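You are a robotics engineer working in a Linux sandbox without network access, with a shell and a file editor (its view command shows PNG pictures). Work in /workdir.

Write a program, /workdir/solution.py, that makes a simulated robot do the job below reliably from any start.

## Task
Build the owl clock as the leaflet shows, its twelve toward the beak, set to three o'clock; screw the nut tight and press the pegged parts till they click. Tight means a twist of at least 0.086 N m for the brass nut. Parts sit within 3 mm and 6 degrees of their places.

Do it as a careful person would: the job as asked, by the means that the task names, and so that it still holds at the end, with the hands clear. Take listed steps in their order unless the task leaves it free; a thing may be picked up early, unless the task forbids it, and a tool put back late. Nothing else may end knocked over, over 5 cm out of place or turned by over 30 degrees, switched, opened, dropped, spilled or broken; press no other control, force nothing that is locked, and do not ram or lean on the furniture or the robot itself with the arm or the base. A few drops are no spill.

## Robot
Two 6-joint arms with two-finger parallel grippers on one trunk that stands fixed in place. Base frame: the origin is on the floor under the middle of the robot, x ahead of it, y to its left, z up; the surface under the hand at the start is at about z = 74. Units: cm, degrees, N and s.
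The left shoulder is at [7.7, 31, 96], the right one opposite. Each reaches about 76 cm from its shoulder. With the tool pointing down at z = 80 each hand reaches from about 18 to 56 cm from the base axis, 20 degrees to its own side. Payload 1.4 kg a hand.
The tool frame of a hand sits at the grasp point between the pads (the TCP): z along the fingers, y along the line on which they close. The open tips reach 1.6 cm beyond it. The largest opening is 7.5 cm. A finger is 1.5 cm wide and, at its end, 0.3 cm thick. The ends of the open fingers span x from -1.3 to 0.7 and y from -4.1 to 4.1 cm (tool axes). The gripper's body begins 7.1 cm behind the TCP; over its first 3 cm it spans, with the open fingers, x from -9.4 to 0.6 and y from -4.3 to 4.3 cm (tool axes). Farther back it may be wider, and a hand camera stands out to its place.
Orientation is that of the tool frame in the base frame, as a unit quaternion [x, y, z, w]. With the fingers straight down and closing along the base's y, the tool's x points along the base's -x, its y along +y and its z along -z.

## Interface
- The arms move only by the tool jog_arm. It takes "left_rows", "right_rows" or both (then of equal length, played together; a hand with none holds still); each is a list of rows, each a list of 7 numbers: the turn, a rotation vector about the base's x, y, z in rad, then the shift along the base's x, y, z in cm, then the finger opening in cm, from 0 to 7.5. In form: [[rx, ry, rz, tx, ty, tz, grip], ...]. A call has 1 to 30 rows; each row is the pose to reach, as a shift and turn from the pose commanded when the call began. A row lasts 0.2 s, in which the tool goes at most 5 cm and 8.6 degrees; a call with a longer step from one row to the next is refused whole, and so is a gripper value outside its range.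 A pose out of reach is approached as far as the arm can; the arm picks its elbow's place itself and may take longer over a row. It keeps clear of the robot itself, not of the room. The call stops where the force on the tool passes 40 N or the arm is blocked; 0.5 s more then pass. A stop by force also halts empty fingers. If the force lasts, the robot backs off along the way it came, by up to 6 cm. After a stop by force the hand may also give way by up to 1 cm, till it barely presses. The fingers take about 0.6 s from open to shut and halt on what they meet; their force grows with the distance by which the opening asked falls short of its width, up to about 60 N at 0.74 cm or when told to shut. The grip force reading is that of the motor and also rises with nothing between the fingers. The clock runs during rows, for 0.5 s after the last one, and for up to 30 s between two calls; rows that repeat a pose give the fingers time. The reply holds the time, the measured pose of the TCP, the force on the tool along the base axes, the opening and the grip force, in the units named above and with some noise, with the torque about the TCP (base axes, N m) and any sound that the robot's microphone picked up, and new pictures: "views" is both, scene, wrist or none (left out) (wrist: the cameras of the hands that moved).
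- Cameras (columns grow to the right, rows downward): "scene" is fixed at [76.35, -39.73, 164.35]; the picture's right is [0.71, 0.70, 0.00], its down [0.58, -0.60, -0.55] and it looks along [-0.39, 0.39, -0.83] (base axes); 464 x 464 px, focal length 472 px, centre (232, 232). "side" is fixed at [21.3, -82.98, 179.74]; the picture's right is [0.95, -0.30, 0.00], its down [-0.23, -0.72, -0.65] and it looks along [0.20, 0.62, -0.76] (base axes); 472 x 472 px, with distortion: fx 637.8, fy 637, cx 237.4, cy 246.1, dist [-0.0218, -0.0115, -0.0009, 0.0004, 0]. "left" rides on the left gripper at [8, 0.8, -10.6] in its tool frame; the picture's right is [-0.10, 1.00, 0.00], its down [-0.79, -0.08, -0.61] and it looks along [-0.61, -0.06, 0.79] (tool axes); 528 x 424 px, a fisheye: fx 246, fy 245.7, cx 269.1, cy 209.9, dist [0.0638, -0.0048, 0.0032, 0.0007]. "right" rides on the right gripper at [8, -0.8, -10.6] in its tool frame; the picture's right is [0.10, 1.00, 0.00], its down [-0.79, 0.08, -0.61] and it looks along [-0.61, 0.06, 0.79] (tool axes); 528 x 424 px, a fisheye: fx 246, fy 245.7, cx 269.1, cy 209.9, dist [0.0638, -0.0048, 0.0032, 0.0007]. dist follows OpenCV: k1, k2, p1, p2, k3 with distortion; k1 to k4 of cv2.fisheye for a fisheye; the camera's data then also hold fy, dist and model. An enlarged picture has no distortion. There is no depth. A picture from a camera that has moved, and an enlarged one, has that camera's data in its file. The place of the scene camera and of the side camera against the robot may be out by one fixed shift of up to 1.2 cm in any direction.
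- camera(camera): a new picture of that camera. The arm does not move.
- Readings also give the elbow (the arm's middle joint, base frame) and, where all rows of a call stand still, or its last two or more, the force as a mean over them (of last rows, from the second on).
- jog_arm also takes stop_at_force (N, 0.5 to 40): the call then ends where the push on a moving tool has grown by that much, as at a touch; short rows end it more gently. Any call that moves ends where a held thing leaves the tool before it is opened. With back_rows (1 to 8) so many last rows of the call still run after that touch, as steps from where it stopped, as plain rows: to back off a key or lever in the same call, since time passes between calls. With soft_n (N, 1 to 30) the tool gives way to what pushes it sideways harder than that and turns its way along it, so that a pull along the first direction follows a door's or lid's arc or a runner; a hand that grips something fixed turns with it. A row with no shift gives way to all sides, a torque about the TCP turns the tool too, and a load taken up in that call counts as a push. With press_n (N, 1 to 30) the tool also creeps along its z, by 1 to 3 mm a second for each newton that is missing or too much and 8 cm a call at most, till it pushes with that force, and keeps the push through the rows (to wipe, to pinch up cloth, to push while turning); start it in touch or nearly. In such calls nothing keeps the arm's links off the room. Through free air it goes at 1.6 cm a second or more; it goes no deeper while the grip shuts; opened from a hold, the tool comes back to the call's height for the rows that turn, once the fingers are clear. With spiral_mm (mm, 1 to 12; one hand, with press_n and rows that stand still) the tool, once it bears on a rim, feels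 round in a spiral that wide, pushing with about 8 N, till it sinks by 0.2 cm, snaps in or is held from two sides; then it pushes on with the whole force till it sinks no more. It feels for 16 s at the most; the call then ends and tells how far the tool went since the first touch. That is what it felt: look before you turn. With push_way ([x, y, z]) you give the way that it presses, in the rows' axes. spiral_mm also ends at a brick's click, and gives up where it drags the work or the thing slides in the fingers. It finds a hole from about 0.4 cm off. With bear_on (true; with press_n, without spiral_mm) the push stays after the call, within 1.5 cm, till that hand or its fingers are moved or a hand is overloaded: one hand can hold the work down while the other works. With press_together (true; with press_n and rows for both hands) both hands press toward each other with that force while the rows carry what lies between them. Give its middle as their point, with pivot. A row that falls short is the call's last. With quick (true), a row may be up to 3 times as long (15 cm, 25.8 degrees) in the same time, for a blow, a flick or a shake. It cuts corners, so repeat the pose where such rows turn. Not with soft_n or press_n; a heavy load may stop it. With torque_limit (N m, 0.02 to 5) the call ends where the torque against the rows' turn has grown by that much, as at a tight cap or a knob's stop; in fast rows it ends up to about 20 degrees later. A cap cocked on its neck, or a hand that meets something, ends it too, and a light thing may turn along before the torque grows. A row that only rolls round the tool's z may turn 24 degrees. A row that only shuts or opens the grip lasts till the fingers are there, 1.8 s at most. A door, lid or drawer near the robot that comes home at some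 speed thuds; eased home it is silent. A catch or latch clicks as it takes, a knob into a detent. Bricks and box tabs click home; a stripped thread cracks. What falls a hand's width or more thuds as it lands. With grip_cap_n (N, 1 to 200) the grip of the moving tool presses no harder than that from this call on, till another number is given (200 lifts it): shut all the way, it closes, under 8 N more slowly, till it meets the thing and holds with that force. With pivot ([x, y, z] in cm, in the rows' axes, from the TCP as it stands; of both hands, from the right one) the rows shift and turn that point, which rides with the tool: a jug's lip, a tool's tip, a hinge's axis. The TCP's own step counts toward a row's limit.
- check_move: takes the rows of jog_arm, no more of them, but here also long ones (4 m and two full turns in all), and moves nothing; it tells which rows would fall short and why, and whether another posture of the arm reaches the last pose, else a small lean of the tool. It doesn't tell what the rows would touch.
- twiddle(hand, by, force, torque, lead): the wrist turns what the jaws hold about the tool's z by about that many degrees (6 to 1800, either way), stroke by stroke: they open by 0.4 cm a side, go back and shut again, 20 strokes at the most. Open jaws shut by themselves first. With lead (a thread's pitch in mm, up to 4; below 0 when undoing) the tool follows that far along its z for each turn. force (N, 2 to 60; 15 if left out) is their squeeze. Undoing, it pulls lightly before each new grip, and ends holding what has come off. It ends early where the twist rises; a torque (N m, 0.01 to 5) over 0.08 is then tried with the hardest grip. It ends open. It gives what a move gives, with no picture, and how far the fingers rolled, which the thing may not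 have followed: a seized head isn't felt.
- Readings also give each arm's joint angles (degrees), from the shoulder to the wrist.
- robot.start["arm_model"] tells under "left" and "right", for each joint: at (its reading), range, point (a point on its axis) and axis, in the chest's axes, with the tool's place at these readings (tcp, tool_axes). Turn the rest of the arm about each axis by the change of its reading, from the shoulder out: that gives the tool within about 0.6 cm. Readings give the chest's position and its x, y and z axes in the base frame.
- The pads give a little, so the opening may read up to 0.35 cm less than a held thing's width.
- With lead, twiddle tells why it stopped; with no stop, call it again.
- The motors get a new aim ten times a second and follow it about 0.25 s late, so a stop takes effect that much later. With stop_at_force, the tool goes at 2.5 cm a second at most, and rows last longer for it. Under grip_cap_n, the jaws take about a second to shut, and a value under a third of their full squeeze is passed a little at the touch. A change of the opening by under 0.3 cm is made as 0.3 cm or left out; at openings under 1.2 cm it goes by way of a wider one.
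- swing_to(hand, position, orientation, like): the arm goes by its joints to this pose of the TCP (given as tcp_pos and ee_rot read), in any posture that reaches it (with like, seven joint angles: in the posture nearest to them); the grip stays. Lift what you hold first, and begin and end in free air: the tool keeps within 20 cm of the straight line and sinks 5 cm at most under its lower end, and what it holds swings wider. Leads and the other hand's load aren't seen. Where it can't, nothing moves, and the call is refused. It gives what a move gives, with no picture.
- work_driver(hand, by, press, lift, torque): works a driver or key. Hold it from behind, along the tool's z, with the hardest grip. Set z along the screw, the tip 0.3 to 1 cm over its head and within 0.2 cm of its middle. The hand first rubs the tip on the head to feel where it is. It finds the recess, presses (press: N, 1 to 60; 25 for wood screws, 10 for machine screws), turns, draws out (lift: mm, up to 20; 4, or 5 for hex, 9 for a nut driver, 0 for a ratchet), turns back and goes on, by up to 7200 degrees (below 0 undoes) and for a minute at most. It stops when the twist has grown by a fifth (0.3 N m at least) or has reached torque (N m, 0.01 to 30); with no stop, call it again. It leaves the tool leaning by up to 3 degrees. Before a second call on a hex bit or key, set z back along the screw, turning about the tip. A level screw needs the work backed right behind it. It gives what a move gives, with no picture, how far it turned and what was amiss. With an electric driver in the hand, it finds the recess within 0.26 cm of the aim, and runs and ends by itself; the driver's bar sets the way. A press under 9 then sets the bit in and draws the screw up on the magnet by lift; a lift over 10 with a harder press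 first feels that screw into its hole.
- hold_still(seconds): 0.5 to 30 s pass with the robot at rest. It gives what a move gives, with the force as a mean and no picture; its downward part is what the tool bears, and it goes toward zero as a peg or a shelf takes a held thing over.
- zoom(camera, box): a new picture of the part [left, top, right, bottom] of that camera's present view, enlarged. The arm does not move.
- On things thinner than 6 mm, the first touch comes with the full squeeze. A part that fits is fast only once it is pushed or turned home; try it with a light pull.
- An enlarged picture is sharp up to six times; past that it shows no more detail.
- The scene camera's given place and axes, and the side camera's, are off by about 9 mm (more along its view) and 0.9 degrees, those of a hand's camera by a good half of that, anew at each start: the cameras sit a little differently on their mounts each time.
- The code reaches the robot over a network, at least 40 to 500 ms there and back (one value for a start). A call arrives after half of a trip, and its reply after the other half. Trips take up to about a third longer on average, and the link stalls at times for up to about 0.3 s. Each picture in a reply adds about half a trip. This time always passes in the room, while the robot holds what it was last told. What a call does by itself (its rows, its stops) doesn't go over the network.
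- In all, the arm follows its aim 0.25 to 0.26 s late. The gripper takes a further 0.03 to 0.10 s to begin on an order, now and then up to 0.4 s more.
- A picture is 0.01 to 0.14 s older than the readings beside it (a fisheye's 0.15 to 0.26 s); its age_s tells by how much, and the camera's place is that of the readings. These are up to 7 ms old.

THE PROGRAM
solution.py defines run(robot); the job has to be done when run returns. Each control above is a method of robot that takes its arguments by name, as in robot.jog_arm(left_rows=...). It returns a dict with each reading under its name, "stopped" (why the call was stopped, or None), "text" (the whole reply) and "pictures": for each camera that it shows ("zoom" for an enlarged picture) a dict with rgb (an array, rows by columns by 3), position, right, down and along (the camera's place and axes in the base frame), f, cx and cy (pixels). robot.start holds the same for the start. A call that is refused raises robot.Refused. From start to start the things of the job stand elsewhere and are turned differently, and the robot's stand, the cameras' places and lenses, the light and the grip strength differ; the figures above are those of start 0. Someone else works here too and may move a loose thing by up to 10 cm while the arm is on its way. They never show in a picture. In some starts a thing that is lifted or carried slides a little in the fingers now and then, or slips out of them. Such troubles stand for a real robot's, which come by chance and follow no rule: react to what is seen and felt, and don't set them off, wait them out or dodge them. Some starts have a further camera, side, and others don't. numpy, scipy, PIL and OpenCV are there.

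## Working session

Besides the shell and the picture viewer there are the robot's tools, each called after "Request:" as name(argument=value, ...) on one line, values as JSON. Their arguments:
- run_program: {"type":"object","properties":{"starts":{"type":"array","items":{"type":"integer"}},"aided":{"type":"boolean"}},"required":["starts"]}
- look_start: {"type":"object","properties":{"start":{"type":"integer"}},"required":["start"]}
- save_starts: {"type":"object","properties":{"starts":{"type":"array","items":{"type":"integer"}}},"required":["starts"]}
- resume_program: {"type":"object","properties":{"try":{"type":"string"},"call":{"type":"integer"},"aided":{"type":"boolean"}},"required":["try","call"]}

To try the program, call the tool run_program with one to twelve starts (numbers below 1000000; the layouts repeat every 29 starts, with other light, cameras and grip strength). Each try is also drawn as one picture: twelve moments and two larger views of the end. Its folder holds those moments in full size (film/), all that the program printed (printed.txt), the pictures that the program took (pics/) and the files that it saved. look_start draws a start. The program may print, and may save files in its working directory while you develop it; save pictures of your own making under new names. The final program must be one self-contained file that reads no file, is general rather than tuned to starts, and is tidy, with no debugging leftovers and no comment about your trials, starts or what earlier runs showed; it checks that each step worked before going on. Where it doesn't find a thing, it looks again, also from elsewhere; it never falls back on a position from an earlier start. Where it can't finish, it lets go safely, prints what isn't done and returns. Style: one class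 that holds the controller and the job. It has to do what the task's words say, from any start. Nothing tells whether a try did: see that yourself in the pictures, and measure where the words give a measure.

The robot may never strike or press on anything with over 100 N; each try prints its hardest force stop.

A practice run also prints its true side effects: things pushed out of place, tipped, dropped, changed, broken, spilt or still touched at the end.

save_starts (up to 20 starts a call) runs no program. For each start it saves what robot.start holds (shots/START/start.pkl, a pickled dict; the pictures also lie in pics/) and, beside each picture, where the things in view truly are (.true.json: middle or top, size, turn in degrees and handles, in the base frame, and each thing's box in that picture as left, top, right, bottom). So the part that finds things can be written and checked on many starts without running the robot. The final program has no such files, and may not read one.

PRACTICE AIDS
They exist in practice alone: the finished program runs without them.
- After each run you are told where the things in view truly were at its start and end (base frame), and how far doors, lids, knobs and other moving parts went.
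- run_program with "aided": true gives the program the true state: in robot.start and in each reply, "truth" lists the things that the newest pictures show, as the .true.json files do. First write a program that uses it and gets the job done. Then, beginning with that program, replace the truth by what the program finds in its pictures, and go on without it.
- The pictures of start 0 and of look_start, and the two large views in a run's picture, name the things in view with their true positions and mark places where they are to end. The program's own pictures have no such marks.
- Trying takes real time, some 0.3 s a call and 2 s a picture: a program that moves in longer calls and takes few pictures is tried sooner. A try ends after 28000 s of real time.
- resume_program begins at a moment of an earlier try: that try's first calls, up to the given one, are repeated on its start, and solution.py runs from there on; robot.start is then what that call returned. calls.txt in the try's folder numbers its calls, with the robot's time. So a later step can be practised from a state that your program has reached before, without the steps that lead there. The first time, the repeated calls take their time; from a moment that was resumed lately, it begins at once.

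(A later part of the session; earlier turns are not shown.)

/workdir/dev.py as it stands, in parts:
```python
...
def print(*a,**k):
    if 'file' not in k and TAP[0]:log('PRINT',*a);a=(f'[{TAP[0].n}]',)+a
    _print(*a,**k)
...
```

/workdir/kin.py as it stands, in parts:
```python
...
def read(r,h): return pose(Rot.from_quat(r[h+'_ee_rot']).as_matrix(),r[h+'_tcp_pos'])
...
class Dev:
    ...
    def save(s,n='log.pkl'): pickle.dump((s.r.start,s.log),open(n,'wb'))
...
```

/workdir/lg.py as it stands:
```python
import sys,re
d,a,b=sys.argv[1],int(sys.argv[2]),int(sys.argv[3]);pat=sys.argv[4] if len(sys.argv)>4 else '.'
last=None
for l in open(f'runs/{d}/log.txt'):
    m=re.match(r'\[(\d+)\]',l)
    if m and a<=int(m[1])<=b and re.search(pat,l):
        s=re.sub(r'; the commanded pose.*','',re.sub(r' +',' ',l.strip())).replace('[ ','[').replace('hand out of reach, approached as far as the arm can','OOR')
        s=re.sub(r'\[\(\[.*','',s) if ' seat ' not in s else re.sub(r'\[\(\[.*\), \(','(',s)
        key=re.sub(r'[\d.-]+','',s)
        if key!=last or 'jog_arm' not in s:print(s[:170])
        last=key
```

```bash
cd /workdir && for k in cap minute movement pupil; do echo "## $k"; for s in 35 30 32 33 36 38 43; do echo "$s: $(grep -E "\] dip $k" runs/034_start$s/log.txt | sed -E 's/.*dip [a-z]+ ([0-9]) [0-9]+ \[ *([^]]*)\] 0 (.*)/\1(\2)\3/' | sed -E 's/ +/ /g; s/ \)/)/' | tr '\n' ' ')"; done; done; for s in 35 30 33 36 38 32; do grep -E "plan cap" runs/034_start$s/log.txt | tail -1; grep "mark" runs/034_start$s/notes.txt | tail -3 | cut -c1-200; grep look runs/034_start$s/notes.txt | tail -1; done
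```

```text
## cap
35: 0(0.02 0.04)0.02 1(-0.05 0.02)0.04 2(-0.01 -0.03)0.0 3(-0.15 -0.04)0.04 4(0.12 -0.01)0.01 5(-0.12 0.03)0.02 6(0.02 -0.09)0.02 7(0.09 0.06)0.03 8(-0.04 -0.05)0.0 0(0.01 0.02)0.42 
30: 0(-0.05 -0.01)-0.03 1(0.02 0.)-0.04 2(-0.16 0.01)-0.03 3(0.04 -0.05)-0.02 4(0.13 0.05)-0.01 5(-0.07 0.1)-0.02 0(-0.01 -0.03)0.01 1(-0.02 -0.01)0.04 2(-0.03 0.08)0.01 3(-0.13 -0.04)0.4 
32: 0(-0.06 0.02)0.46 
33: 0(-0.08 0.02)-0.02 1(0.05 -0.03)0.02 2(-0.03 0.01)0.04 3(-0.09 -0.09)0.01 4(0.05 0.03)0.08 5(-0.19 -0.02)0.51 
36: 0(-0.06 -0.04)-0.03 1(0. 0.06)-0.04 2(0.09 0.03)-0.02 3(-0.11 -0.01)-0.0 4(-0.02 -0.03)0.0 5(0.12 -0.01)-0.01 6(-0.19 0.)-0.04 7(-0.05 0.05)0.45 
38: 0(0.03 -0.05)-0.01 1(-0.06 0.06)-0.03 2(0. -0.03)-0.01 3(-0.07 -0.04)-0.02 4(0.06 0.07)-0.13 5(-0.14 -0.)0.37 
43: 0(-0.07 0.01)0.47 
## minute
35: 0(-0.07 0.03)0.78 
30: 0(0.03 -0.03)0.61 
32: 0(-0.03 0.01)0.08 1(-0. 0.01)0.65 
33: 0(0.01 -0.01)0.09 1(-0.14 0.01)0.08 2(-0.03 0.)0.06 3(0.15 -0.02)0.08 4(0.1 0.1)0.58 
36: 0(-0.04 -0.02)0.64 
38: 0(-0.05 0.04)0.78 
43: 0(-0.05 -0.)0.08 1(0.07 -0.01)0.64 
## movement
35: 0(-0.02 -0.02)0.1 1(-0.04 -0.01)0.48 
30: 0(-0.08 -0.04)0.45 
32: 0(-0.01 0.04)0.46 
33: 0(-0.03 -0.06)0.44 
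36: 0(-0.08 -0.)0.45 
38: 0(0.03 0.)0.52 
43: 0(0.01 -0.)0.05 1(-0.05 -0.02)0.1 2(0.12 -0.03)0.07 3(-0.13 -0.)0.08 4(0.02 0.07)0.08 5(-0.25 -0.02)0.07 6(0.2 -0.03)0.1 7(-0. -0.13)0.07 8(-0.14 0.06)0.51 
## pupil
35: 0(-0.06 -0.01)0.61 0(-0.06 0.03)0.14 1(0.07 -0.07)0.12 2(-0.05 -0.04)0.1 3(0.16 0.12)0.1 4(-0.26 0.07)0.11 5(0.13 -0.02)0.11 6(-0.14 0.07)0.08 7(-0.23 -0.08)0.13 8(0.24 -0.07)0.11 0(0.01 -0.02)0.12 1(-0.14 -0.06)0.12 2(0.05 0.03)0.11 3(-0.23 0.01)0.11 4(0.17 -0.1)0.11 5(0. -0.04)0.67 
30: 0(0.03 -0.03)0.13 1(-0.1 0.05)0.74 0(-0.02 -0.02)0.47 
32: 0(0.02 0.03)0.1 1(-0.07 -0.01)0.45 0(-0.05 0.05)0.05 1(0.01 -0.)0.62 
33: 0(-0.01 -0.06)0.48 0(0.04 -0.)0.41 
36: 0(-0.02 -0.05)0.54 0(-0.05 0.09)0.62 
38: 0(-0.08 -0.03)0.76 0(0.04 -0.06)0.07 1(0. 0.02)0.45 
43: 0(0.07 -0.01)0.66 0(-0.05 0.03)0.65 
[1100] plan cap left 8.0 0.39 [ 29.93 -14.93   0.14] False
[1118] mark movement (0.0, 0) [0. 0. 0. 0. 0. 0.] [-0.01  0.01  0.02  0.    0.    0.  ] [0. 0. 0.]
[1118] mark hour (0.7, 42) [ 0.01  0.06 -0.02  0.07  0.15 -0.03] [-0.    0.01 -1.6   0.06  0.    0.  ] [-0. -0.  0.]
[1118] mark minute (0.88, 80) [ 0.04 -0.01  0.02 -0.09 -0.01  0.12] [ 0.   -0.   -0.03  0.1   0.    0.  ] [-0. -0.  0.]
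[1118] look [(0.0, 0), (0.7, 42), (0.88, 80)] [-0.03 -0.02  0.03 -0.24  0.26 -0.  ]
[865] plan cap left 0.0 0.25 [32.47 38.13 -0.08] False
[903] mark movement (0.0, 0) [0. 0. 0. 0. 0. 0.] [-0.   -0.   -0.03  0.    0.    0.  ] [0. 0. 0.]
[903] mark hour (0.64, 21) [-0.   -0.02  0.01  0.02  0.04  0.56] [-0.24  0.25 -1.67 -0.01  0.    0.  ] [0. 0. 0.]
[903] mark minute (0.88, 76) [-0.03  0.01  0.04  0.08  0.01 -0.06] [-0.    0.    0.04  0.09  0.    0.  ] [-0.  0.  0.]
[903] look [(0.0, 0), (0.64, 21), (0.88, 76)] [-0.02  0.    0.04 -0.03  1.53  0.  ]
[855] plan cap left 16.0 1.41 [41.31 23.64 -0.  ] False
[903] mark movement (0.0, 0) [ 0.2   0.04 -0.01  0.01  0.07  2.65] [0.01 0.   0.02 0.   0.   0.  ] [0. 0. 0.]
[903] mark hour (0.46, 17) [-0.01  0.   -0.02  0.26 -0.05 -0.62] [ 0.   -0.   -1.58  0.05  0.    0.  ] [0. 0. 0.]
[903] mark minute (0.95, 96) [-0.01  0.    0.02  0.35  0.    0.07] [ 0.   -0.   -0.01  0.08  0.    0.  ] [0. 0. 0.]
[903] look [(0.0, 0), (0.46, 17), (0.95, 96)] [-0.03 -0.01  0.09 -0.04  0.61  0.  ]
[872] plan cap left 8.0 0.09 [54.17 32.1   0.06] False
[936] mark movement (0.0, 0) [0. 0. 0. 0. 0. 0.] [-0.    0.01  0.01  0.    0.    0.  ] [0. 0. 0.]
[936] mark hour (0.6, 39) [-0.03  0.01 -0.03 -0.09 -0.06 -0.04] [ 0.    0.01 -1.58  0.08  0.    0.  ] [ 0. -0.  0.]
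[936] mark minute (0.9, 70) [ 0.   -0.03  0.04 -0.25 -0.22  0.  ] [-0.   -0.   -0.01  0.09  0.    0.  ] [-0. -0.  0.]
[936] look [(0.0, 0), (0.6, 39), (0.9, 70)] [-0.01 -0.    0.03  0.27  0.42 -0.  ]
[789] plan cap left 8.0 1.59 [37.54 36.03  0.  ] False
[846] mark movement (0.0, 0) [0. 0. 0. 0. 0. 0.] [ 0.   -0.    0.01  0.    0.    0.  ] [0. 0. 0.]
[846] mark hour (0.35, 12) [-0.08 -0.15  0.01  0.02 -0.03  1.62] [-0.    0.   -1.58  0.06  0.    0.  ] [0. 0. 0.]
[846] mark minute (0.93, 78) [-0.01 -0.01  0.05  0.17  0.07  0.07] [-0.   -0.   -0.01  0.07  0.    0.  ] [-0. -0.  0.]
[846] look [(0.0, 0), (0.35, 12), (0.93, 78)] [-0.05  0.01 -0.   -0.13  0.06 -0.  ]
[750] plan cap left 0.0 0.25 [35.96 56.39 -0.  ] False
[766] mark movement (0.0, 0) [0. 0. 0. 0. 0. 0.] [ 0.    0.   -0.01  0.    0.    0.  ] [0. 0. 0.]
[766] mark hour (0.42, 13) [-0.   -0.06 -0.    0.04  0.01 -0.1 ] [-0.01  0.01 -1.55  0.04  0.    0.  ] [0. 0. 0.]
[766] mark minute (0.91, 72) [-0.04 -0.    0.07  0.2   0.03  0.08] [ 0.   -0.    0.01  0.06  0.    0.  ] [0. 0. 0.]
[766] look [(0.0, 0), (0.42, 13), (0.91, 72)] [-0.02  0.    0.02 -0.03  1.53  0.  ]
```

```bash
cd /workdir && python lg.py 034_start35 505 640 'plan|lifted|dip|PRINT|surprise|sought' | cut -c1-130 | head -30; awk -F'[][]' '($2>=520 && $2<=560)' runs/034_start35/notes.txt | grep -E "look|mark" | cut -c1-170|head; ls runs/034_start35/fits | awk -F_ '$1>=520 && $1<=545' | grep jpg | tr '\n' ' '
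```

```text
[505] lifted [-0.06 -0.04 0.07 -0.07 0.2 0.04] [-0.06 -0.03 0.06 -0.09 0.14 0.04] [(0.11, 8)]
[512] plan pupil left 0.0 0.25 [39.99 -5.82 0.18] False
[523] lifted [0.01 0.01 0.02 -0.11 0.13 -0. ] [0.02 0.02 0. -0.56 0.66 -0. ] [(0.93, 41)]
[534] dip pupil 0 2 [-0.06 0.03] 0 0.14
[540] dip pupil 1 1 [0.07 -0.07] 0 0.12
[547] dip pupil 2 2 [-0.05 -0.04] 0 0.1
[553] dip pupil 3 1 [0.16 0.12] 0 0.1
[560] dip pupil 4 2 [-0.26 0.07] 0 0.11
[566] dip pupil 5 1 [0.13 -0.02] 0 0.11
[572] dip pupil 6 1 [-0.14 0.07] 0 0.08
[579] dip pupil 7 2 [-0.23 -0.08] 0 0.13
[585] dip pupil 8 1 [0.24 -0.07] 0 0.11
[585] PRINT Setback: the pupil does not find its peg.
[593] plan pupil left 0.0 0.25 [53.82 22.12 20.02] False
[603] lifted [-0.01 -0.01 0.12 -0.24 0.17 -0.04] [-0.01 -0. 0.11 -0.5 0.31 -0.04] [(0.93, 41)]
[613] dip pupil 0 1 [0.01 -0.02] 0 0.12
[619] dip pupil 1 1 [-0.14 -0.06] 0 0.12
[625] dip pupil 2 1 [0.05 0.03] 0 0.11
[631] dip pupil 3 1 [-0.23 0.01] 0 0.11
[637] dip pupil 4 1 [0.17 -0.1 ] 0 0.11
[527] mark board (0.0, 0) [0. 0. 0. 0. 0. 0.] [42.86  8.47 -1.47  0.    0.    0.  ] [0. 0. 0.]
[527] look [(0.98, 43), (0.98, 43), (0.0, 0)] [ 0.01  0.01 -0.02 -0.35  0.25  0.  ]
[530] mark board (0.0, 0) [0. 0. 0. 0. 0. 0.] [42.87  8.47 -1.47  0.    0.    0.  ] [0. 0. 0.]
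[530] look [(0.95, 42), (0.93, 41), (0.0, 0)] [ 0.01  0.   -0.03 -0.91  0.63  0.  ]
[537] mark board (0.0, 0) [0. 0. 0. 0. 0. 0.] [42.86  8.47 -1.47  0.    0.    0.  ] [0. 0. 0.]
[537] look [(1.0, 44), (1.0, 44), (0.0, 0)] [ 0.01  0.01 -0.02 -0.76  0.45  0.  ]
[543] mark board (0.0, 0) [0. 0. 0. 0. 0. 0.] [42.86  8.47 -1.47  0.    0.    0.  ] [0. 0. 0.]
[543] look [(0.93, 41), (0.92, 44), (0.0, 0)] [ 0.01  0.   -0.02 -0.91  0.58  0.  ]
[550] mark board (0.0, 0) [0. 0. 0. 0. 0. 0.] [42.86  8.47 -1.47  0.    0.    0.  ] [0. 0. 0.]
[550] look [(0.98, 43), (0.98, 43), (0.0, 0)] [ 0.01  0.01 -0.01 -0.74  0.57  0.  ]
0521_pupil.jpg 0523_pupil.jpg 0526_board.jpg 0527_board.jpg 0527_pupil.jpg 0529_board.jpg 0530_board.jpg 0530_pupil.jpg 0536_board.jpg 0537_board.jpg 0537_pupil.jpg 0542_board.jpg 0543_board.jpg 0543_pupil.jpg 
```

```bash
cd /workdir && d=runs/034_start35; ls $d/pics | awk -F_ '$1>=520 && $1<=532' | grep png | tr '\n' ' '; python - <<'E'
from PIL import Image
d='/workdir/runs/034_start35/'
import glob
fs=[d+'fits/0526_board.jpg',d+'fits/0529_board.jpg']+sorted(f for f in glob.glob(d+'pics/52[4-9]*.png')+glob.glob(d+'pics/530*.png'))[:4]
W=Image.new('RGB',(1590,1060))
for i,f in enumerate(fs):W.paste(Image.open(f).convert('RGB').resize((528,528 if 'left' not in f else 424)),(530*(i%3),530*(i//3)))
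W.save('/workdir/tmp/m.png');print(fs)
E
```

```text
522_zoom.png 524_zoom.png 528_zoom.png 530_zoom.png 532_left.png ['/workdir/runs/034_start35/fits/0526_board.jpg', '/workdir/runs/034_start35/fits/0529_board.jpg', '/workdir/runs/034_start35/pics/524_zoom.png', '/workdir/runs/034_start35/pics/528_zoom.png', '/workdir/runs/034_start35/pics/530_zoom.png']
```

View /workdir/tmp/m.png

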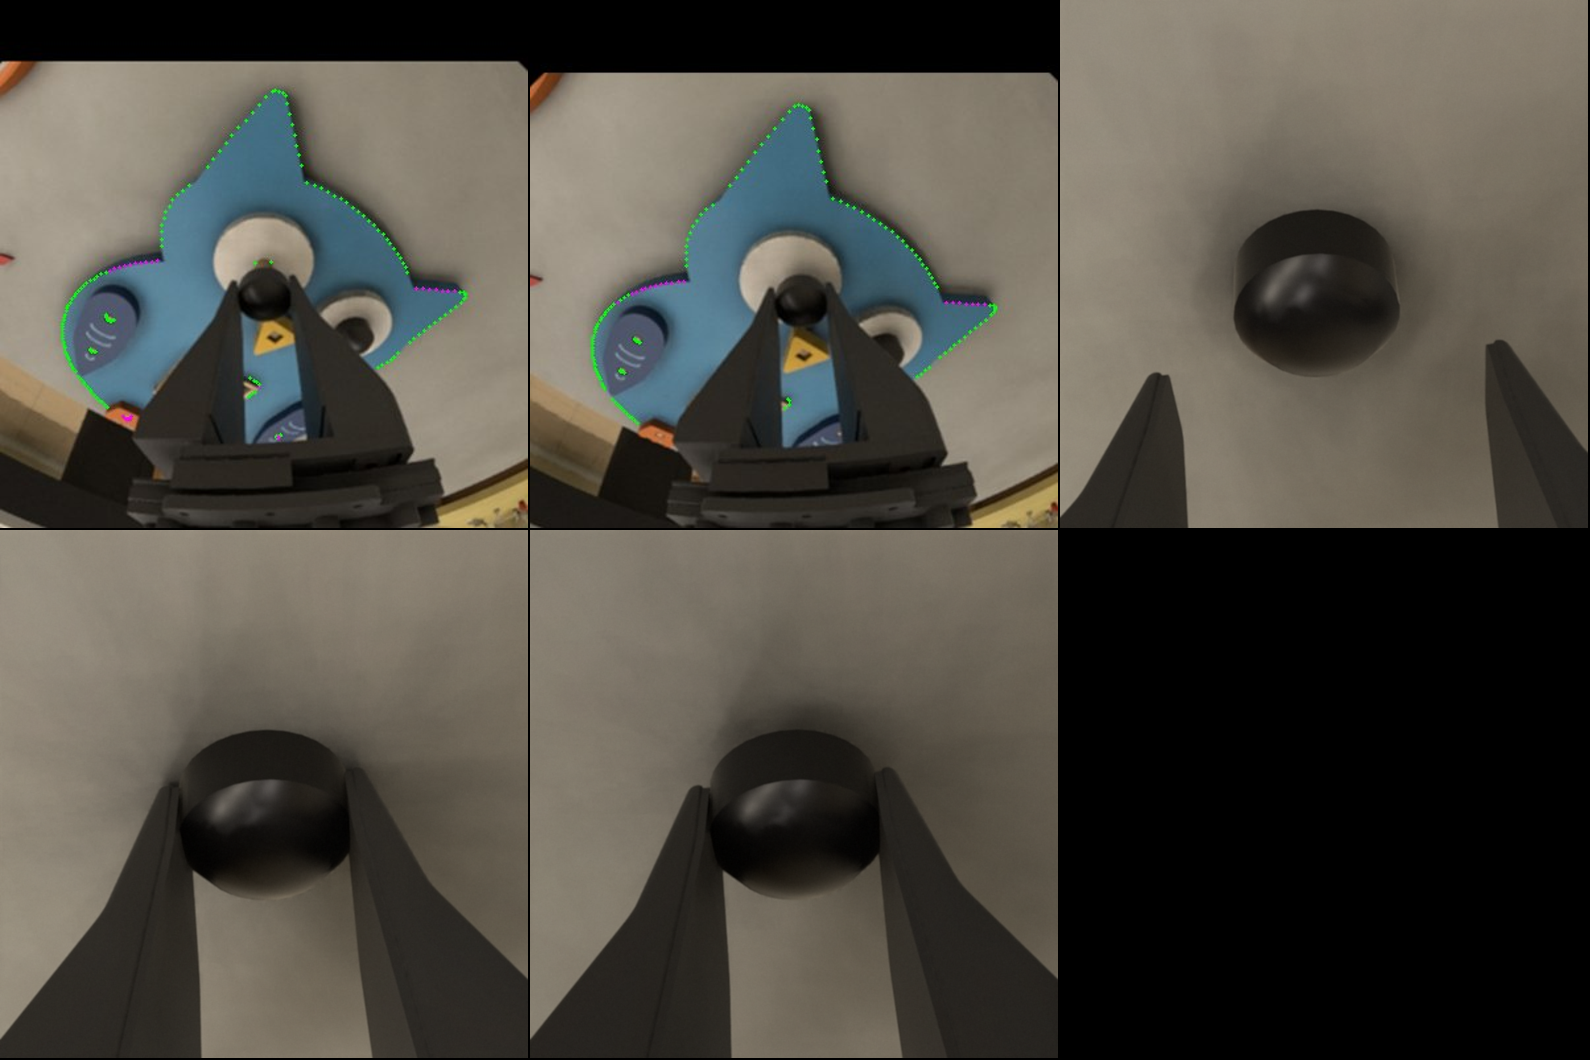

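```bash
cd /workdir && cat > t21.py <<'E'
import re,glob,numpy as np
np.set_printoptions(precision=3,suppress=True)
P=[(8.8,.7),(-8.8,.7),(3.4,-8.1),(-3.4,-8.1),(0,8.3),(3.6,11.5),(-3.6,11.5),(3.6,11.5),(-3.6,11.5),(0,0)]
for d in sorted(glob.glob('runs/034*')):
    done=[(int(m[1]),int(m[2])) for m in re.finditer(r'\[(\d+)\] DONE (\d+)',open(d+'/log.txt').read())]
    out={}
    for m in re.finditer(r'\[(\d+)\] mark board \(([\d.]+), (\d+)\) \[([^]]*)\]',open(d+'/notes.txt').read()):
        k=next((s for n,s in done if n>int(m[1])),99)
        if k>9 or int(m[3])<8:continue
        s=np.array(m[4].split(),float);v=s[:3]+np.cross(np.radians(s[3:]),[*P[k],2.5]);out.setdefault(k,[]).append(v)
    print(d[-2:],' '.join(f'{k}:'+','.join(f'{x*100:.0f}' for x in np.mean(v,0)) for k,v in out.items()))
E
python t21.py; for s in 35 30 38 43; do echo "$s: $(grep -E "\] dip eye" runs/034_start$s/log.txt | sed -E 's/.*dip [a-z]+ ([0-9]) [0-9]+ \[ *([^]]*)\] 0 (.*)/\1(\2)\3/' | sed -E 's/ +/ /g; s/ \)/)/' | tr '\n' ' ')"; done
```

```text
30 0:1,3,-3 1:-0,0,-0 2:0,-1,-0 3:1,3,0 4:1,1,0 5:-2,-1,3 6:-2,-2,3 7:5,3,-1 8:1,3,0 9:-3,-0,2
32 0:-0,1,-2 1:-1,-1,2 2:3,1,2 3:9,1,1 4:1,1,2 5:-2,2,1 7:1,-0,-0 8:-1,0,0 9:-2,-4,2
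33 0:-3,-0,2 1:3,11,0 2:1,1,1 3:1,6,1 4:-5,-1,3 5:2,4,4 6:1,-3,1 7:2,2,1 9:-2,1,0
35 0:-0,1,-2 1:-1,-2,-2 2:1,1,3 3:11,-5,0 4:-2,0,1 5:0,0,2 6:2,1,1 7:2,0,1 9:-2,-1,4
36 0:-2,0,-2 1:-2,-3,-0 2:-11,-1,1 3:7,-3,1 4:-1,-0,1 5:-2,3,1 7:-0,3,1 9:-3,-3,2
38 0:-2,-1,-2 1:-0,-1,0 2:-0,0,2 3:12,-5,1 4:-0,-0,1 6:9,1,1 7:0,1,1 9:0,-0,-1
41 0:1,-2,3
43 0:-0,0,-1 1:-1,-1,1 2:5,9,1 3:14,-1,-1 4:-1,-0,1 5:2,-2,3 6:0,-5,2 7:-2,1,3 8:-4,0,-0 9:0,-2,0
35: 0(-0.06 0.09)-0.04 1(-0.08 -0.06)0.72 0(0.04 -0.06)0.08 1(-0.08 0.08)0.07 2(-0.12 -0.05)0.07 0(-0.04 0.03)0.07 1(0.08 0.02)0.08 2(-0.11 -0.05)0.8 
30: 0(-0.03 0.04)0.15 1(-0.02 0.05)0.49 0(-0.04 0.03)0.06 1(0.01 0.)0.16 0(0.06 0.03)0.06 1(-0.07 -0.03)0.52 
38: 0(-0.1 0.09)0.67 0(0. 0.04)-0.04 1(-0.01 -0.1)0.01 2(-0.02 0.03)0.04 3(-0.13 -0.02)1.49 
43: 0(-0.01 0.08)0.06 1(-0.07 -0.08)0.43 0(0.02 0.06)0.06 1(-0.03 -0.04)0.72 
```

```bash
cd /workdir && ls && wc -l src/*.py
```

```text
__pycache__
build.py
dev.py
devdrop.py
devsol.py
dips.py
ds.py
ed.py
exp.py
final.py
hov.py
kin.py
lay.py
lg.py
log.txt
m1.py
m10.py
m11.py
m12.py
m13.py
m14.py
m15.py
m2.py
m3.py
m4.py
m5.py
m6.py
m7.py
m8.py
m9.py
mont.py
pc.py
pics
runs
same.py
shapes.py
shots
solution.py
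src
start0
t1.py
t10.py
t11.py
t12.py
t13.py
t14.py
t15.py
t16.py
t17.py
t18.py
t19.py
t2.py
t20.py
t21.py
t3.py
t4.py
t5.py
t5b.py
t6.py
t7.py
t8.py
t9.py
t9b.py
t9c.py
tmp
vis.py
   132 src/a_geometry.py
   131 src/b_models.py
   319 src/c_pictures.py
    80 src/c_task.py
   401 src/d_controller.py
   310 src/e_planning.py
   159 src/f_finding.py
   417 src/g_handling.py
   130 src/h_job.py
  2079 total
```

```bash
cd /workdir && cat src/a_geometry.py src/b_models.py src/c_task.py
```

```text
"""Builds the owl clock with two soft arms, guided by the hand cameras.

Every thing has a small model made of convex solids. Fitting a model's edges to a picture gives
its pose; a Kalman filter joins these fits into the places of the things and the errors of the
arms. Units: cm, rad and N, unless a name says degrees.
"""
import contextlib
import itertools
from types import SimpleNamespace as Record

import cv2
import numpy as np
from scipy.spatial import ConvexHull
from scipy.spatial.transform import Rotation

DEG = np.pi / 180
TABLE = 74.0
HANDS = ('left', 'right')
# No change, then a tiny change of each of six numbers, for taking slopes.
TINY = 1e-4
PROBES = np.vstack([np.zeros(6), TINY * np.eye(6)])


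# ------------------------------------------------------------------ poses

def unit(v):
    return v / (np.linalg.norm(v, axis=-1, keepdims=True) + 1e-12)


def wrap(angle):
    return (angle + np.pi) % (2 * np.pi) - np.pi


def pose(shift=(0, 0, 0), turn=(0, 0, 0)):
    """A 4x4 pose from a shift and a rotation vector or matrix."""
    turn = np.asarray(turn, float)
    T = np.eye(4)
    T[:3, :3] = turn if turn.ndim == 2 else cv2.Rodrigues(turn)[0]
    T[:3, 3] = shift
    return T


def spin(axis, angle):
    """Poses that turn about the x (0), y (1) or z (2) axis; the angle may be an array."""
    i, j = (axis + 1) % 3, (axis + 2) % 3
    T = np.zeros(np.shape(angle) + (4, 4)) + np.eye(4)
    T[..., i, i] = T[..., j, j] = np.cos(angle)
    T[..., j, i] = np.sin(angle)
    T[..., i, j] = -T[..., j, i]
    return T


def flat(x=0., y=0., z=0., yaw=0.):
    T = spin(2, yaw)
    T[:3, 3] = x, y, z
    return T


def inverse(T):
    return pose(-T[:3, :3].T @ T[:3, 3], T[:3, :3].T)


def apply(T, points):
    return np.asarray(points, float) @ T[:3, :3].T + T[:3, 3]


def turn_of(R):
    return Rotation.from_matrix(R[:3, :3]).as_rotvec()


def yaw_of(T):
    return np.arctan2(T[1, 0], T[0, 0])


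def bearing(start, end):
    """The level direction from one point to another."""
    return np.arctan2(end[1] - start[1], end[0] - start[0])


def nudge(T, step):
    """T moved by a shift and a turn given in its own axes."""
    return T @ pose(step[:3], step[3:])


def step_between(A, B):
    """The step with which nudge takes A to B."""
    D = inverse(A) @ B
    return np.r_[D[:3, 3], turn_of(D)]


def raised(T, height):
    return flat(z=height) @ T


# ------------------------------------------------------------------ the arm's geometry

DOWN = np.diag([-1., 1, -1, 1])
SHOULDER_OFFSET, UPPER_ARM, FOREARM, ELBOW_BEND, WRIST_LINK = 2.0, 26.4, 25.224, 13.761 * DEG, 7.4
WRIST_IN_TOOL = np.array([-4.4, 0, -16.63])


def forward(shoulder, q):
    """The tool's pose at the joint angles q."""
    pitch = np.cumsum(q[1:4]) - [0, ELBOW_BEND, 0]
    links = np.array([UPPER_ARM, FOREARM, WRIST_LINK])
    T = spin(1, pitch[2] - np.pi) @ spin(0, q[4] - np.pi / 2) @ spin(2, q[5]) @ DOWN
    T[:3, 3] = [SHOULDER_OFFSET + links @ np.sin(pitch), 0, links @ np.cos(pitch)] - T[:3, :3] @ WRIST_IN_TOOL
    return flat(*shoulder, -q[0]) @ T


def backward(shoulder, T):
    """Joint angles for one tool pose or many, and by how many cm each lies within reach."""
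    wrist = T[..., :3, 3] + T[..., :3, :3] @ WRIST_IN_TOOL - shoulder
    q1 = -np.arctan2(wrist[..., 1], wrist[..., 0])
    M = spin(2, q1) @ T @ DOWN
    pitch = np.pi + np.arctan2(M[..., 0, 2], M[..., 2, 2])
    q5 = np.pi / 2 - np.arcsin(np.clip(M[..., 1, 2], -1, 1))
    q6 = np.arctan2(M[..., 1, 0], M[..., 1, 1])
    out = np.hypot(wrist[..., 0], wrist[..., 1]) - SHOULDER_OFFSET - WRIST_LINK * np.sin(pitch)
    up = wrist[..., 2] - WRIST_LINK * np.cos(pitch)
    span = np.hypot(out, up)
    bend = np.arccos(np.clip((span ** 2 - UPPER_ARM ** 2 - FOREARM ** 2) / (2 * UPPER_ARM * FOREARM), -1, .999))
    q2 = np.arctan2(out, up) - np.arctan2(FOREARM * np.sin(bend), UPPER_ARM + FOREARM * np.cos(bend))
    q3 = bend + ELBOW_BEND
    return np.stack([q1, q2, q3, pitch - q2 - q3, q5, q6], -1), UPPER_ARM + FOREARM - span


def upright(x, y, z, yaw=0., lean=0.):
    """A tool pose pointing down, its fingers leaning forward in the direction yaw."""
    return flat(x, y, z, yaw) @ spin(1, -lean) @ DOWN


# ------------------------------------------------------------------ models of the things

def oval(x, y, a, b=None, n=32):
    t = (np.arange(n) + .5) * 2 * np.pi / n
    k = 2 / (1 + np.cos(np.pi / n))
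    return np.c_[x + a * k * np.cos(t), y + (b or a) * k * np.sin(t)]


def circle(radius, n=32):
    return oval(0, 0, radius, n=n)


def box(x, y, a, b=None):
    return np.array([[1, 1], [-1, 1], [-1, -1], [1, -1]]) * [a, b or a] + [x, y]


def mirrored(*outlines):
    half = np.vstack(outlines)
    return np.vstack([half, half * [-1, 1]])


def stack(outline, *levels):
    """The corners of an outline repeated at some heights; a level (z, k) also scales it by k."""
    outline = np.asarray(outline, float)
    middle = (outline.max(0) + outline.min(0)) / 2
    levels = [level if isinstance(level, tuple) else (level, 1.) for level in levels]
    return np.vstack([np.c_[middle + (outline - middle) * k, np.full(len(outline), z)] for z, k in levels])


def solid(tint, corners, lines='outline', pitch=.15, opaque=True):
    """A convex solid with sample points along its edges.

    lines says which edges show: its 'outline', the rim of its 'top', the mouth of a 'hole', or
    the 'waist' of a recess.
    """
    corners = np.asarray(corners, float)
    hull = ConvexHull(corners)
    normals = hull.equations[:, :3]
    face, corner = np.divmod(np.arange(3 * len(normals)), 3)
    other = hull.neighbors[face, corner]
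    sharp = (face < other) & ((normals[face] * normals[other]).sum(1) < .999999)
    face, corner, other = face[sharp], corner[sharp], other[sharp]
    start, end = (corners[hull.simplices[face, (corner + k) % 3]] for k in (1, 2))
    swap = normals[face, 2] > normals[other, 2]
    lower, upper = np.where(swap, other, face), np.where(swap, face, other)
    counts = np.ceil(np.linalg.norm(end - start, axis=1) / pitch).astype(int).clip(1)
    edge = np.repeat(np.arange(len(counts)), counts)
    share = (np.concatenate([np.arange(n) for n in counts]) + .5) / counts[edge]
    planes = np.unique(hull.equations.round(6), axis=0)
    middle = (corners.max(0) + corners.min(0)) / 2
    return Record(tint=tint, lines=lines, corners=corners, planes=planes, middle=middle,
                  opaque=opaque and lines in ('outline', 'top'),
                  radius=np.linalg.norm(corners - middle, axis=1).max(),
                  points=start[edge] + (end - start)[edge] * share[:, None], along=unit(end - start)[edge],
                  lower=normals[lower][edge], upper=normals[upper][edge])


def middle_of(model):
    corners = np.vstack([body.corners for body in model])[:, :2]
    return (corners.max(0) + corners.min(0)) / 2


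def hole(tint, outline, z):
    return solid(tint, stack(outline, z - .01, z), 'hole')


def board_model():
    ear = np.vstack([oval(8.2, 17.96, .43, n=16), [[8.82, 12], [4., 15.4]]])
    plates = oval(0, 0, 11.8, 10.5, 64), oval(0, 11, 9.2, 5.8, 48), ear, ear * [-1, 1]
    model = [solid('blue', stack(outline, 0, 1.2), 'top', .5) for outline in plates]
    walls = [box(0, -2.87, 3.02, .15)]
    pegs = [stack(box(0, 8.3, .34), 1.2, 1.8, (2.1, .8))]
    for side in (-1, 1):
        walls += [box(side * 2.87, 0, .15, 2.72), box(side * 1.97, 2.87, 1.05, .15)]
        pegs += [stack(oval(side * 8.8, y, .28, n=12), 1.2, 1.87, (2.1, .8)) for y in (2.6, -1.2)]
        pegs += [stack(box(side * 3.4, -8.1, .34), 1.2, 1.8, (2.1, .8)),
                 stack(oval(side * 3.6, 11.5, .385, n=12), 1.2, 2.7, (2.9, .8))]
    return (model + [solid('warm', stack(wall, 1.2, 1.83), pitch=.4) for wall in walls]
            + [solid('warm', peg, pitch=.2) for peg in pegs])


def hand_model(tint, widths, lengths, bore):
    blade = mirrored([[widths[0], .5], [widths[1], lengths[0]], [.02, lengths[1]]])
    return [solid(tint, stack(circle(.787), 0, .74, (.8, .93))), solid(tint, stack(blade, 0, .25)),
            hole('light', circle(bore, 12), .8)]


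def gripper_model(gap):
    """The two fingers, in the tool's frame."""
    knee = [[.796, 0, -1.222], [.796, .753, -1.222], [-2.398, 0, -1.222], [-2.398, .376, -1.222]]
    tip = [[.779, .009, 1.47], [.779, .279, 1.47], [-.292, .009, 1.508], [-.292, .279, 1.508], [-1.378, 0, .272]]
    root = [[.6, .2, -7], [.864, 3.106, -7], [-7.473, .396, -7], [-3, 3, -7]]
    return [solid('dark', (np.array(corners) + [0, gap / 2, 0]) * [1, side, 1], pitch=pitch)
            for side in (-1, 1) for corners, pitch in ((tip + knee, .1), (knee + root, .4))]


GRIPPER_BODY = [solid('dark', stack(box(-4.4, 0, 5, 5), -25, -7.1), pitch=9)]

# A part's origin lies under its hole, and its y axis points to the owl's head when it is in place.
MODELS = dict(
    board=board_model(),
    wing=[solid('navy', stack(np.vstack([oval(0, 1.702, 1.794, 2.396), oval(0, -.763, 1.739, 2.871),
                                         oval(0, -5.406, .288, n=12)]), 0, .9), pitch=.25),
          hole('light', oval(0, 1.9, .336, n=12), .9), hole('light', oval(0, -1.9, .336, n=12), .9)],
    foot=[solid('warm', stack(mirrored(oval(.974, .806, .287, n=12), oval(1.484, -.809, .287, n=12)), 0, .9)),
          *[solid('warm', stack(oval(x, -1.197, .588, n=20), 0, .83)) for x in (-1.246, 0, 1.246)],
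          hole('light', box(0, 0, .392), .9)],
    beak=[solid('warm', stack(mirrored(oval(1.187, .705, .178, n=12), oval(0, -1.754, .178, n=12)), 0, 1.2)),
          hole('light', box(0, 0, .392), 1.2)],
    eye=[solid('any', stack(circle(2.6, 48), (0, .98), .06, .84, (.9, .98)), pitch=.4),
         hole('any', circle(2.57, 48), .9), hole('white', circle(.426, 16), .9)],
    pupil=[solid('dark', stack(circle(1.193), 0, .92, (1.13, .85), (1.3, .55), (1.4, .1)))],
    movement=[solid('dark', stack(box(0, 0, 2.55), 0, 1.6), pitch=.25),
              solid('white', stack(box(0, 3.25, .77, .7), .3, 1.), 'top'),
              solid('brass', stack(circle(.495, 16), 1.6, 2.66, (2.9, .8)), pitch=.1),
              solid('any', stack(circle(.29, 12), 2.9, 3.65, (3.74, .8)), pitch=.1),
              solid('brass', stack(circle(.176, 12), 3.74, 5.01, (5.2, .6)), pitch=.1)],
    face=[solid('warm', stack(circle(6.104, 64), 0, 1.23, (1.4, .972)), pitch=.4, opaque=False),
          solid('warm', stack(circle(5.507, 64), .382, 1.259), 'waist', .4),
          solid('red', stack([[0, 3.198], [.573, 2.231], [-.573, 2.231]], .382, .39), 'top', .1, opaque=False),
          hole('white', circle(.548, 16), .382), solid(None, stack(circle(6.), 0, .36), pitch=9)],
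    nut=[solid('brass', stack(circle(1.21), (0, .941), .578, (.8, .91)), pitch=.3),
         hole('any', circle(1.1), .8), hole('any', circle(.53, 16), .8)],
    hour=hand_model('dark', (.393, .56), (2.296, 3.474), .299),
    minute=hand_model('red', (.298, .422), (3.784, 4.961), .197),
    cap=[solid('brass', stack(circle(.647), 0, .697, (1.1, .609)), pitch=.1)])
TWELVE_MARK = 2
SHAFT_ABOVE_FACE = MODELS['movement'][2:] + [solid(None, stack(circle(3), 1.5, 2.), pitch=9)]
ROUND, POINTERS = ('eye', 'pupil', 'nut', 'cap'), ('hour', 'minute')


# ------------------------------------------------------------------ grasps and places

def grasp_table(kind):
    """Ways to hold a part: the point between the pads, the fingers' heading, the width, the
    heights between which the pads bear, and a cost."""
    def ways(x, y, headings, width, low, high, cost=0.):
        return [Record(x=x, y=y, heading=h * DEG, width=width, low=low, high=high, cost=cost) for h in headings]

    any_way = range(0, 360, 15)
    if kind == 'board':
        return [way for x, h in ((0, 90), (0, 270), (2, 0), (-2, 180)) for way in ways(x, 0, [h], 6.04, 1.35, 1.83)]
    if kind == 'wing':
        return ways(0, 0, (90, 270), 3.53, .17, .9)
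    if kind == 'foot':
        return ways(0, -.35, (0, 180), 2.88, .17, .85) + ways(0, -1.05, (90, 270), 3.66, .17, .85, 1)
    if kind == 'beak':
        return (ways(0, -.53, (0, 180), 2.81, .2, 1.2, .3) + ways(-.22, .24, (64.3, 244.3), 2.49, .2, 1.2)
                + ways(.22, .24, (115.7, 295.7), 2.49, .2, 1.2))
    if kind == 'movement':
        return ways(0, 0, (90, 270), 5.1, 1.12, 1.6) + ways(0, 0, any_way, .99, 1.75, 2.7, 3)
    if kind == 'face':
        return [way for h in any_way for side in (-90, 90)
                for way in ways(5.8 * np.cos(h * DEG), 5.8 * np.sin(h * DEG), [h + side], .6, .58, 1.3)]
    if kind in POINTERS:
        askew = [abs(np.cos(h * DEG)) for h in any_way]
        return [way for h, share in zip(any_way, askew)
                for way in ways(0, 0, [h], 1.57, *((.17, .75, share) if share < .6 else (.36, .75, 3)))]
    width, high = dict(eye=(5.2, .9), pupil=(2.39, .95), nut=(2.4, .75), cap=(1.29, .75))[kind]
    return ways(0, 0, any_way, width, .17, high)


def tool_on_part(way, lean):
    """The tool's pose in the part's frame, with the pads' bearing patch centred on the grasp point."""
    profile = np.array([[.796, 0, -1.222], [.779, 0, 1.47], [-.292, 0, 1.508], [-1.378, 0, .272]])
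    ahead, _, up = apply(upright(0, 0, 0, lean=lean), profile).T
    tip = up.argmin()
    level = up[tip] + .6 * (way.high - way.low)
    middle = (np.interp(level, up[tip::-1], ahead[tip::-1]) + np.interp(level, up[tip:], ahead[tip:])) / 2
    return flat(way.x, way.y, way.low, way.heading) @ upright(-middle, 0, -up[tip], lean=lean)


LEANS = np.array([0, 8, 16, 24, 32, 39, 45, 51]) * DEG
GRASPS = {kind: [Record(**vars(way), lean=lean, tool=tool_on_part(way, lean))
                 for way in grasp_table(kind) for lean in LEANS] for kind in MODELS}


def touch_table(x, y, z, gap):
    """Ways to set the fingertips on a point of a part."""
    ways = [Record(x=x, y=y, heading=heading * DEG, width=gap, low=z, high=z) for heading in range(0, 360, 15)]
    return [Record(**vars(way), lean=lean, tool=tool_on_part(way, lean)) for way in ways for lean in LEANS]


SHAFT_TOP = 6.4


def step(kind, x, y, z, top=SHAFT_TOP, yaw=0.):
    """One step of the leaflet: a part's place on the board and the top of the peg or shaft that it goes over.

    slack is how far off it may land, sunk how far past the top it is surely on, and stop how high
    above its place it may stand before it is pressed or let go.
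    """
    return Record(kind=kind, place=flat(x, y, z, yaw), top=top, part=None, tried=[],
                  clicks=kind not in ('eye', 'face', 'nut'), sunk=.23 if kind == 'cap' else .3,
                  slack=dict(movement=.1, face=.25, nut=.2, hour=.12, minute=.08, cap=.07).get(kind, .14),
                  stop=dict(eye=.2, face=.3, nut=.95).get(kind, .5))


def leaflet_steps():
    return [step('wing', 8.8, .7, 1.2, 2.1), step('wing', -8.8, .7, 1.2, 2.1),
            step('foot', 3.4, -8.1, 1.2, 2.1), step('foot', -3.4, -8.1, 1.2, 2.1),
            step('beak', 0, 8.3, 1.2, 2.1),
            step('eye', 3.6, 11.5, 1.2, 2.9), step('eye', -3.6, 11.5, 1.2, 2.9),
            step('pupil', 3.6, 11.5, 2.1, 2.9), step('pupil', -3.6, 11.5, 2.1, 2.9),
            step('movement', 0, 0, 1.2, 1.83), step('face', 0, 0, 2.8), step('nut', 0, 0, 3.2),
            step('hour', 0, 0, 4.1, yaw=-90 * DEG), step('minute', 0, 0, 4.95), step('cap', 0, 0, 5.8)]


# For a press from above: the height of a part's top, and the opening that straddles its peg or shaft.
TOPS = dict(wing=(.9, 1.2), foot=(.9, 1.), beak=(1.2, 0.), eye=(.9, 2.), pupil=(1.37, 0.), movement=(1.6, 3.4),
            hour=(.8, .8), minute=(.8, .7), cap=(1.1, 0.))
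```

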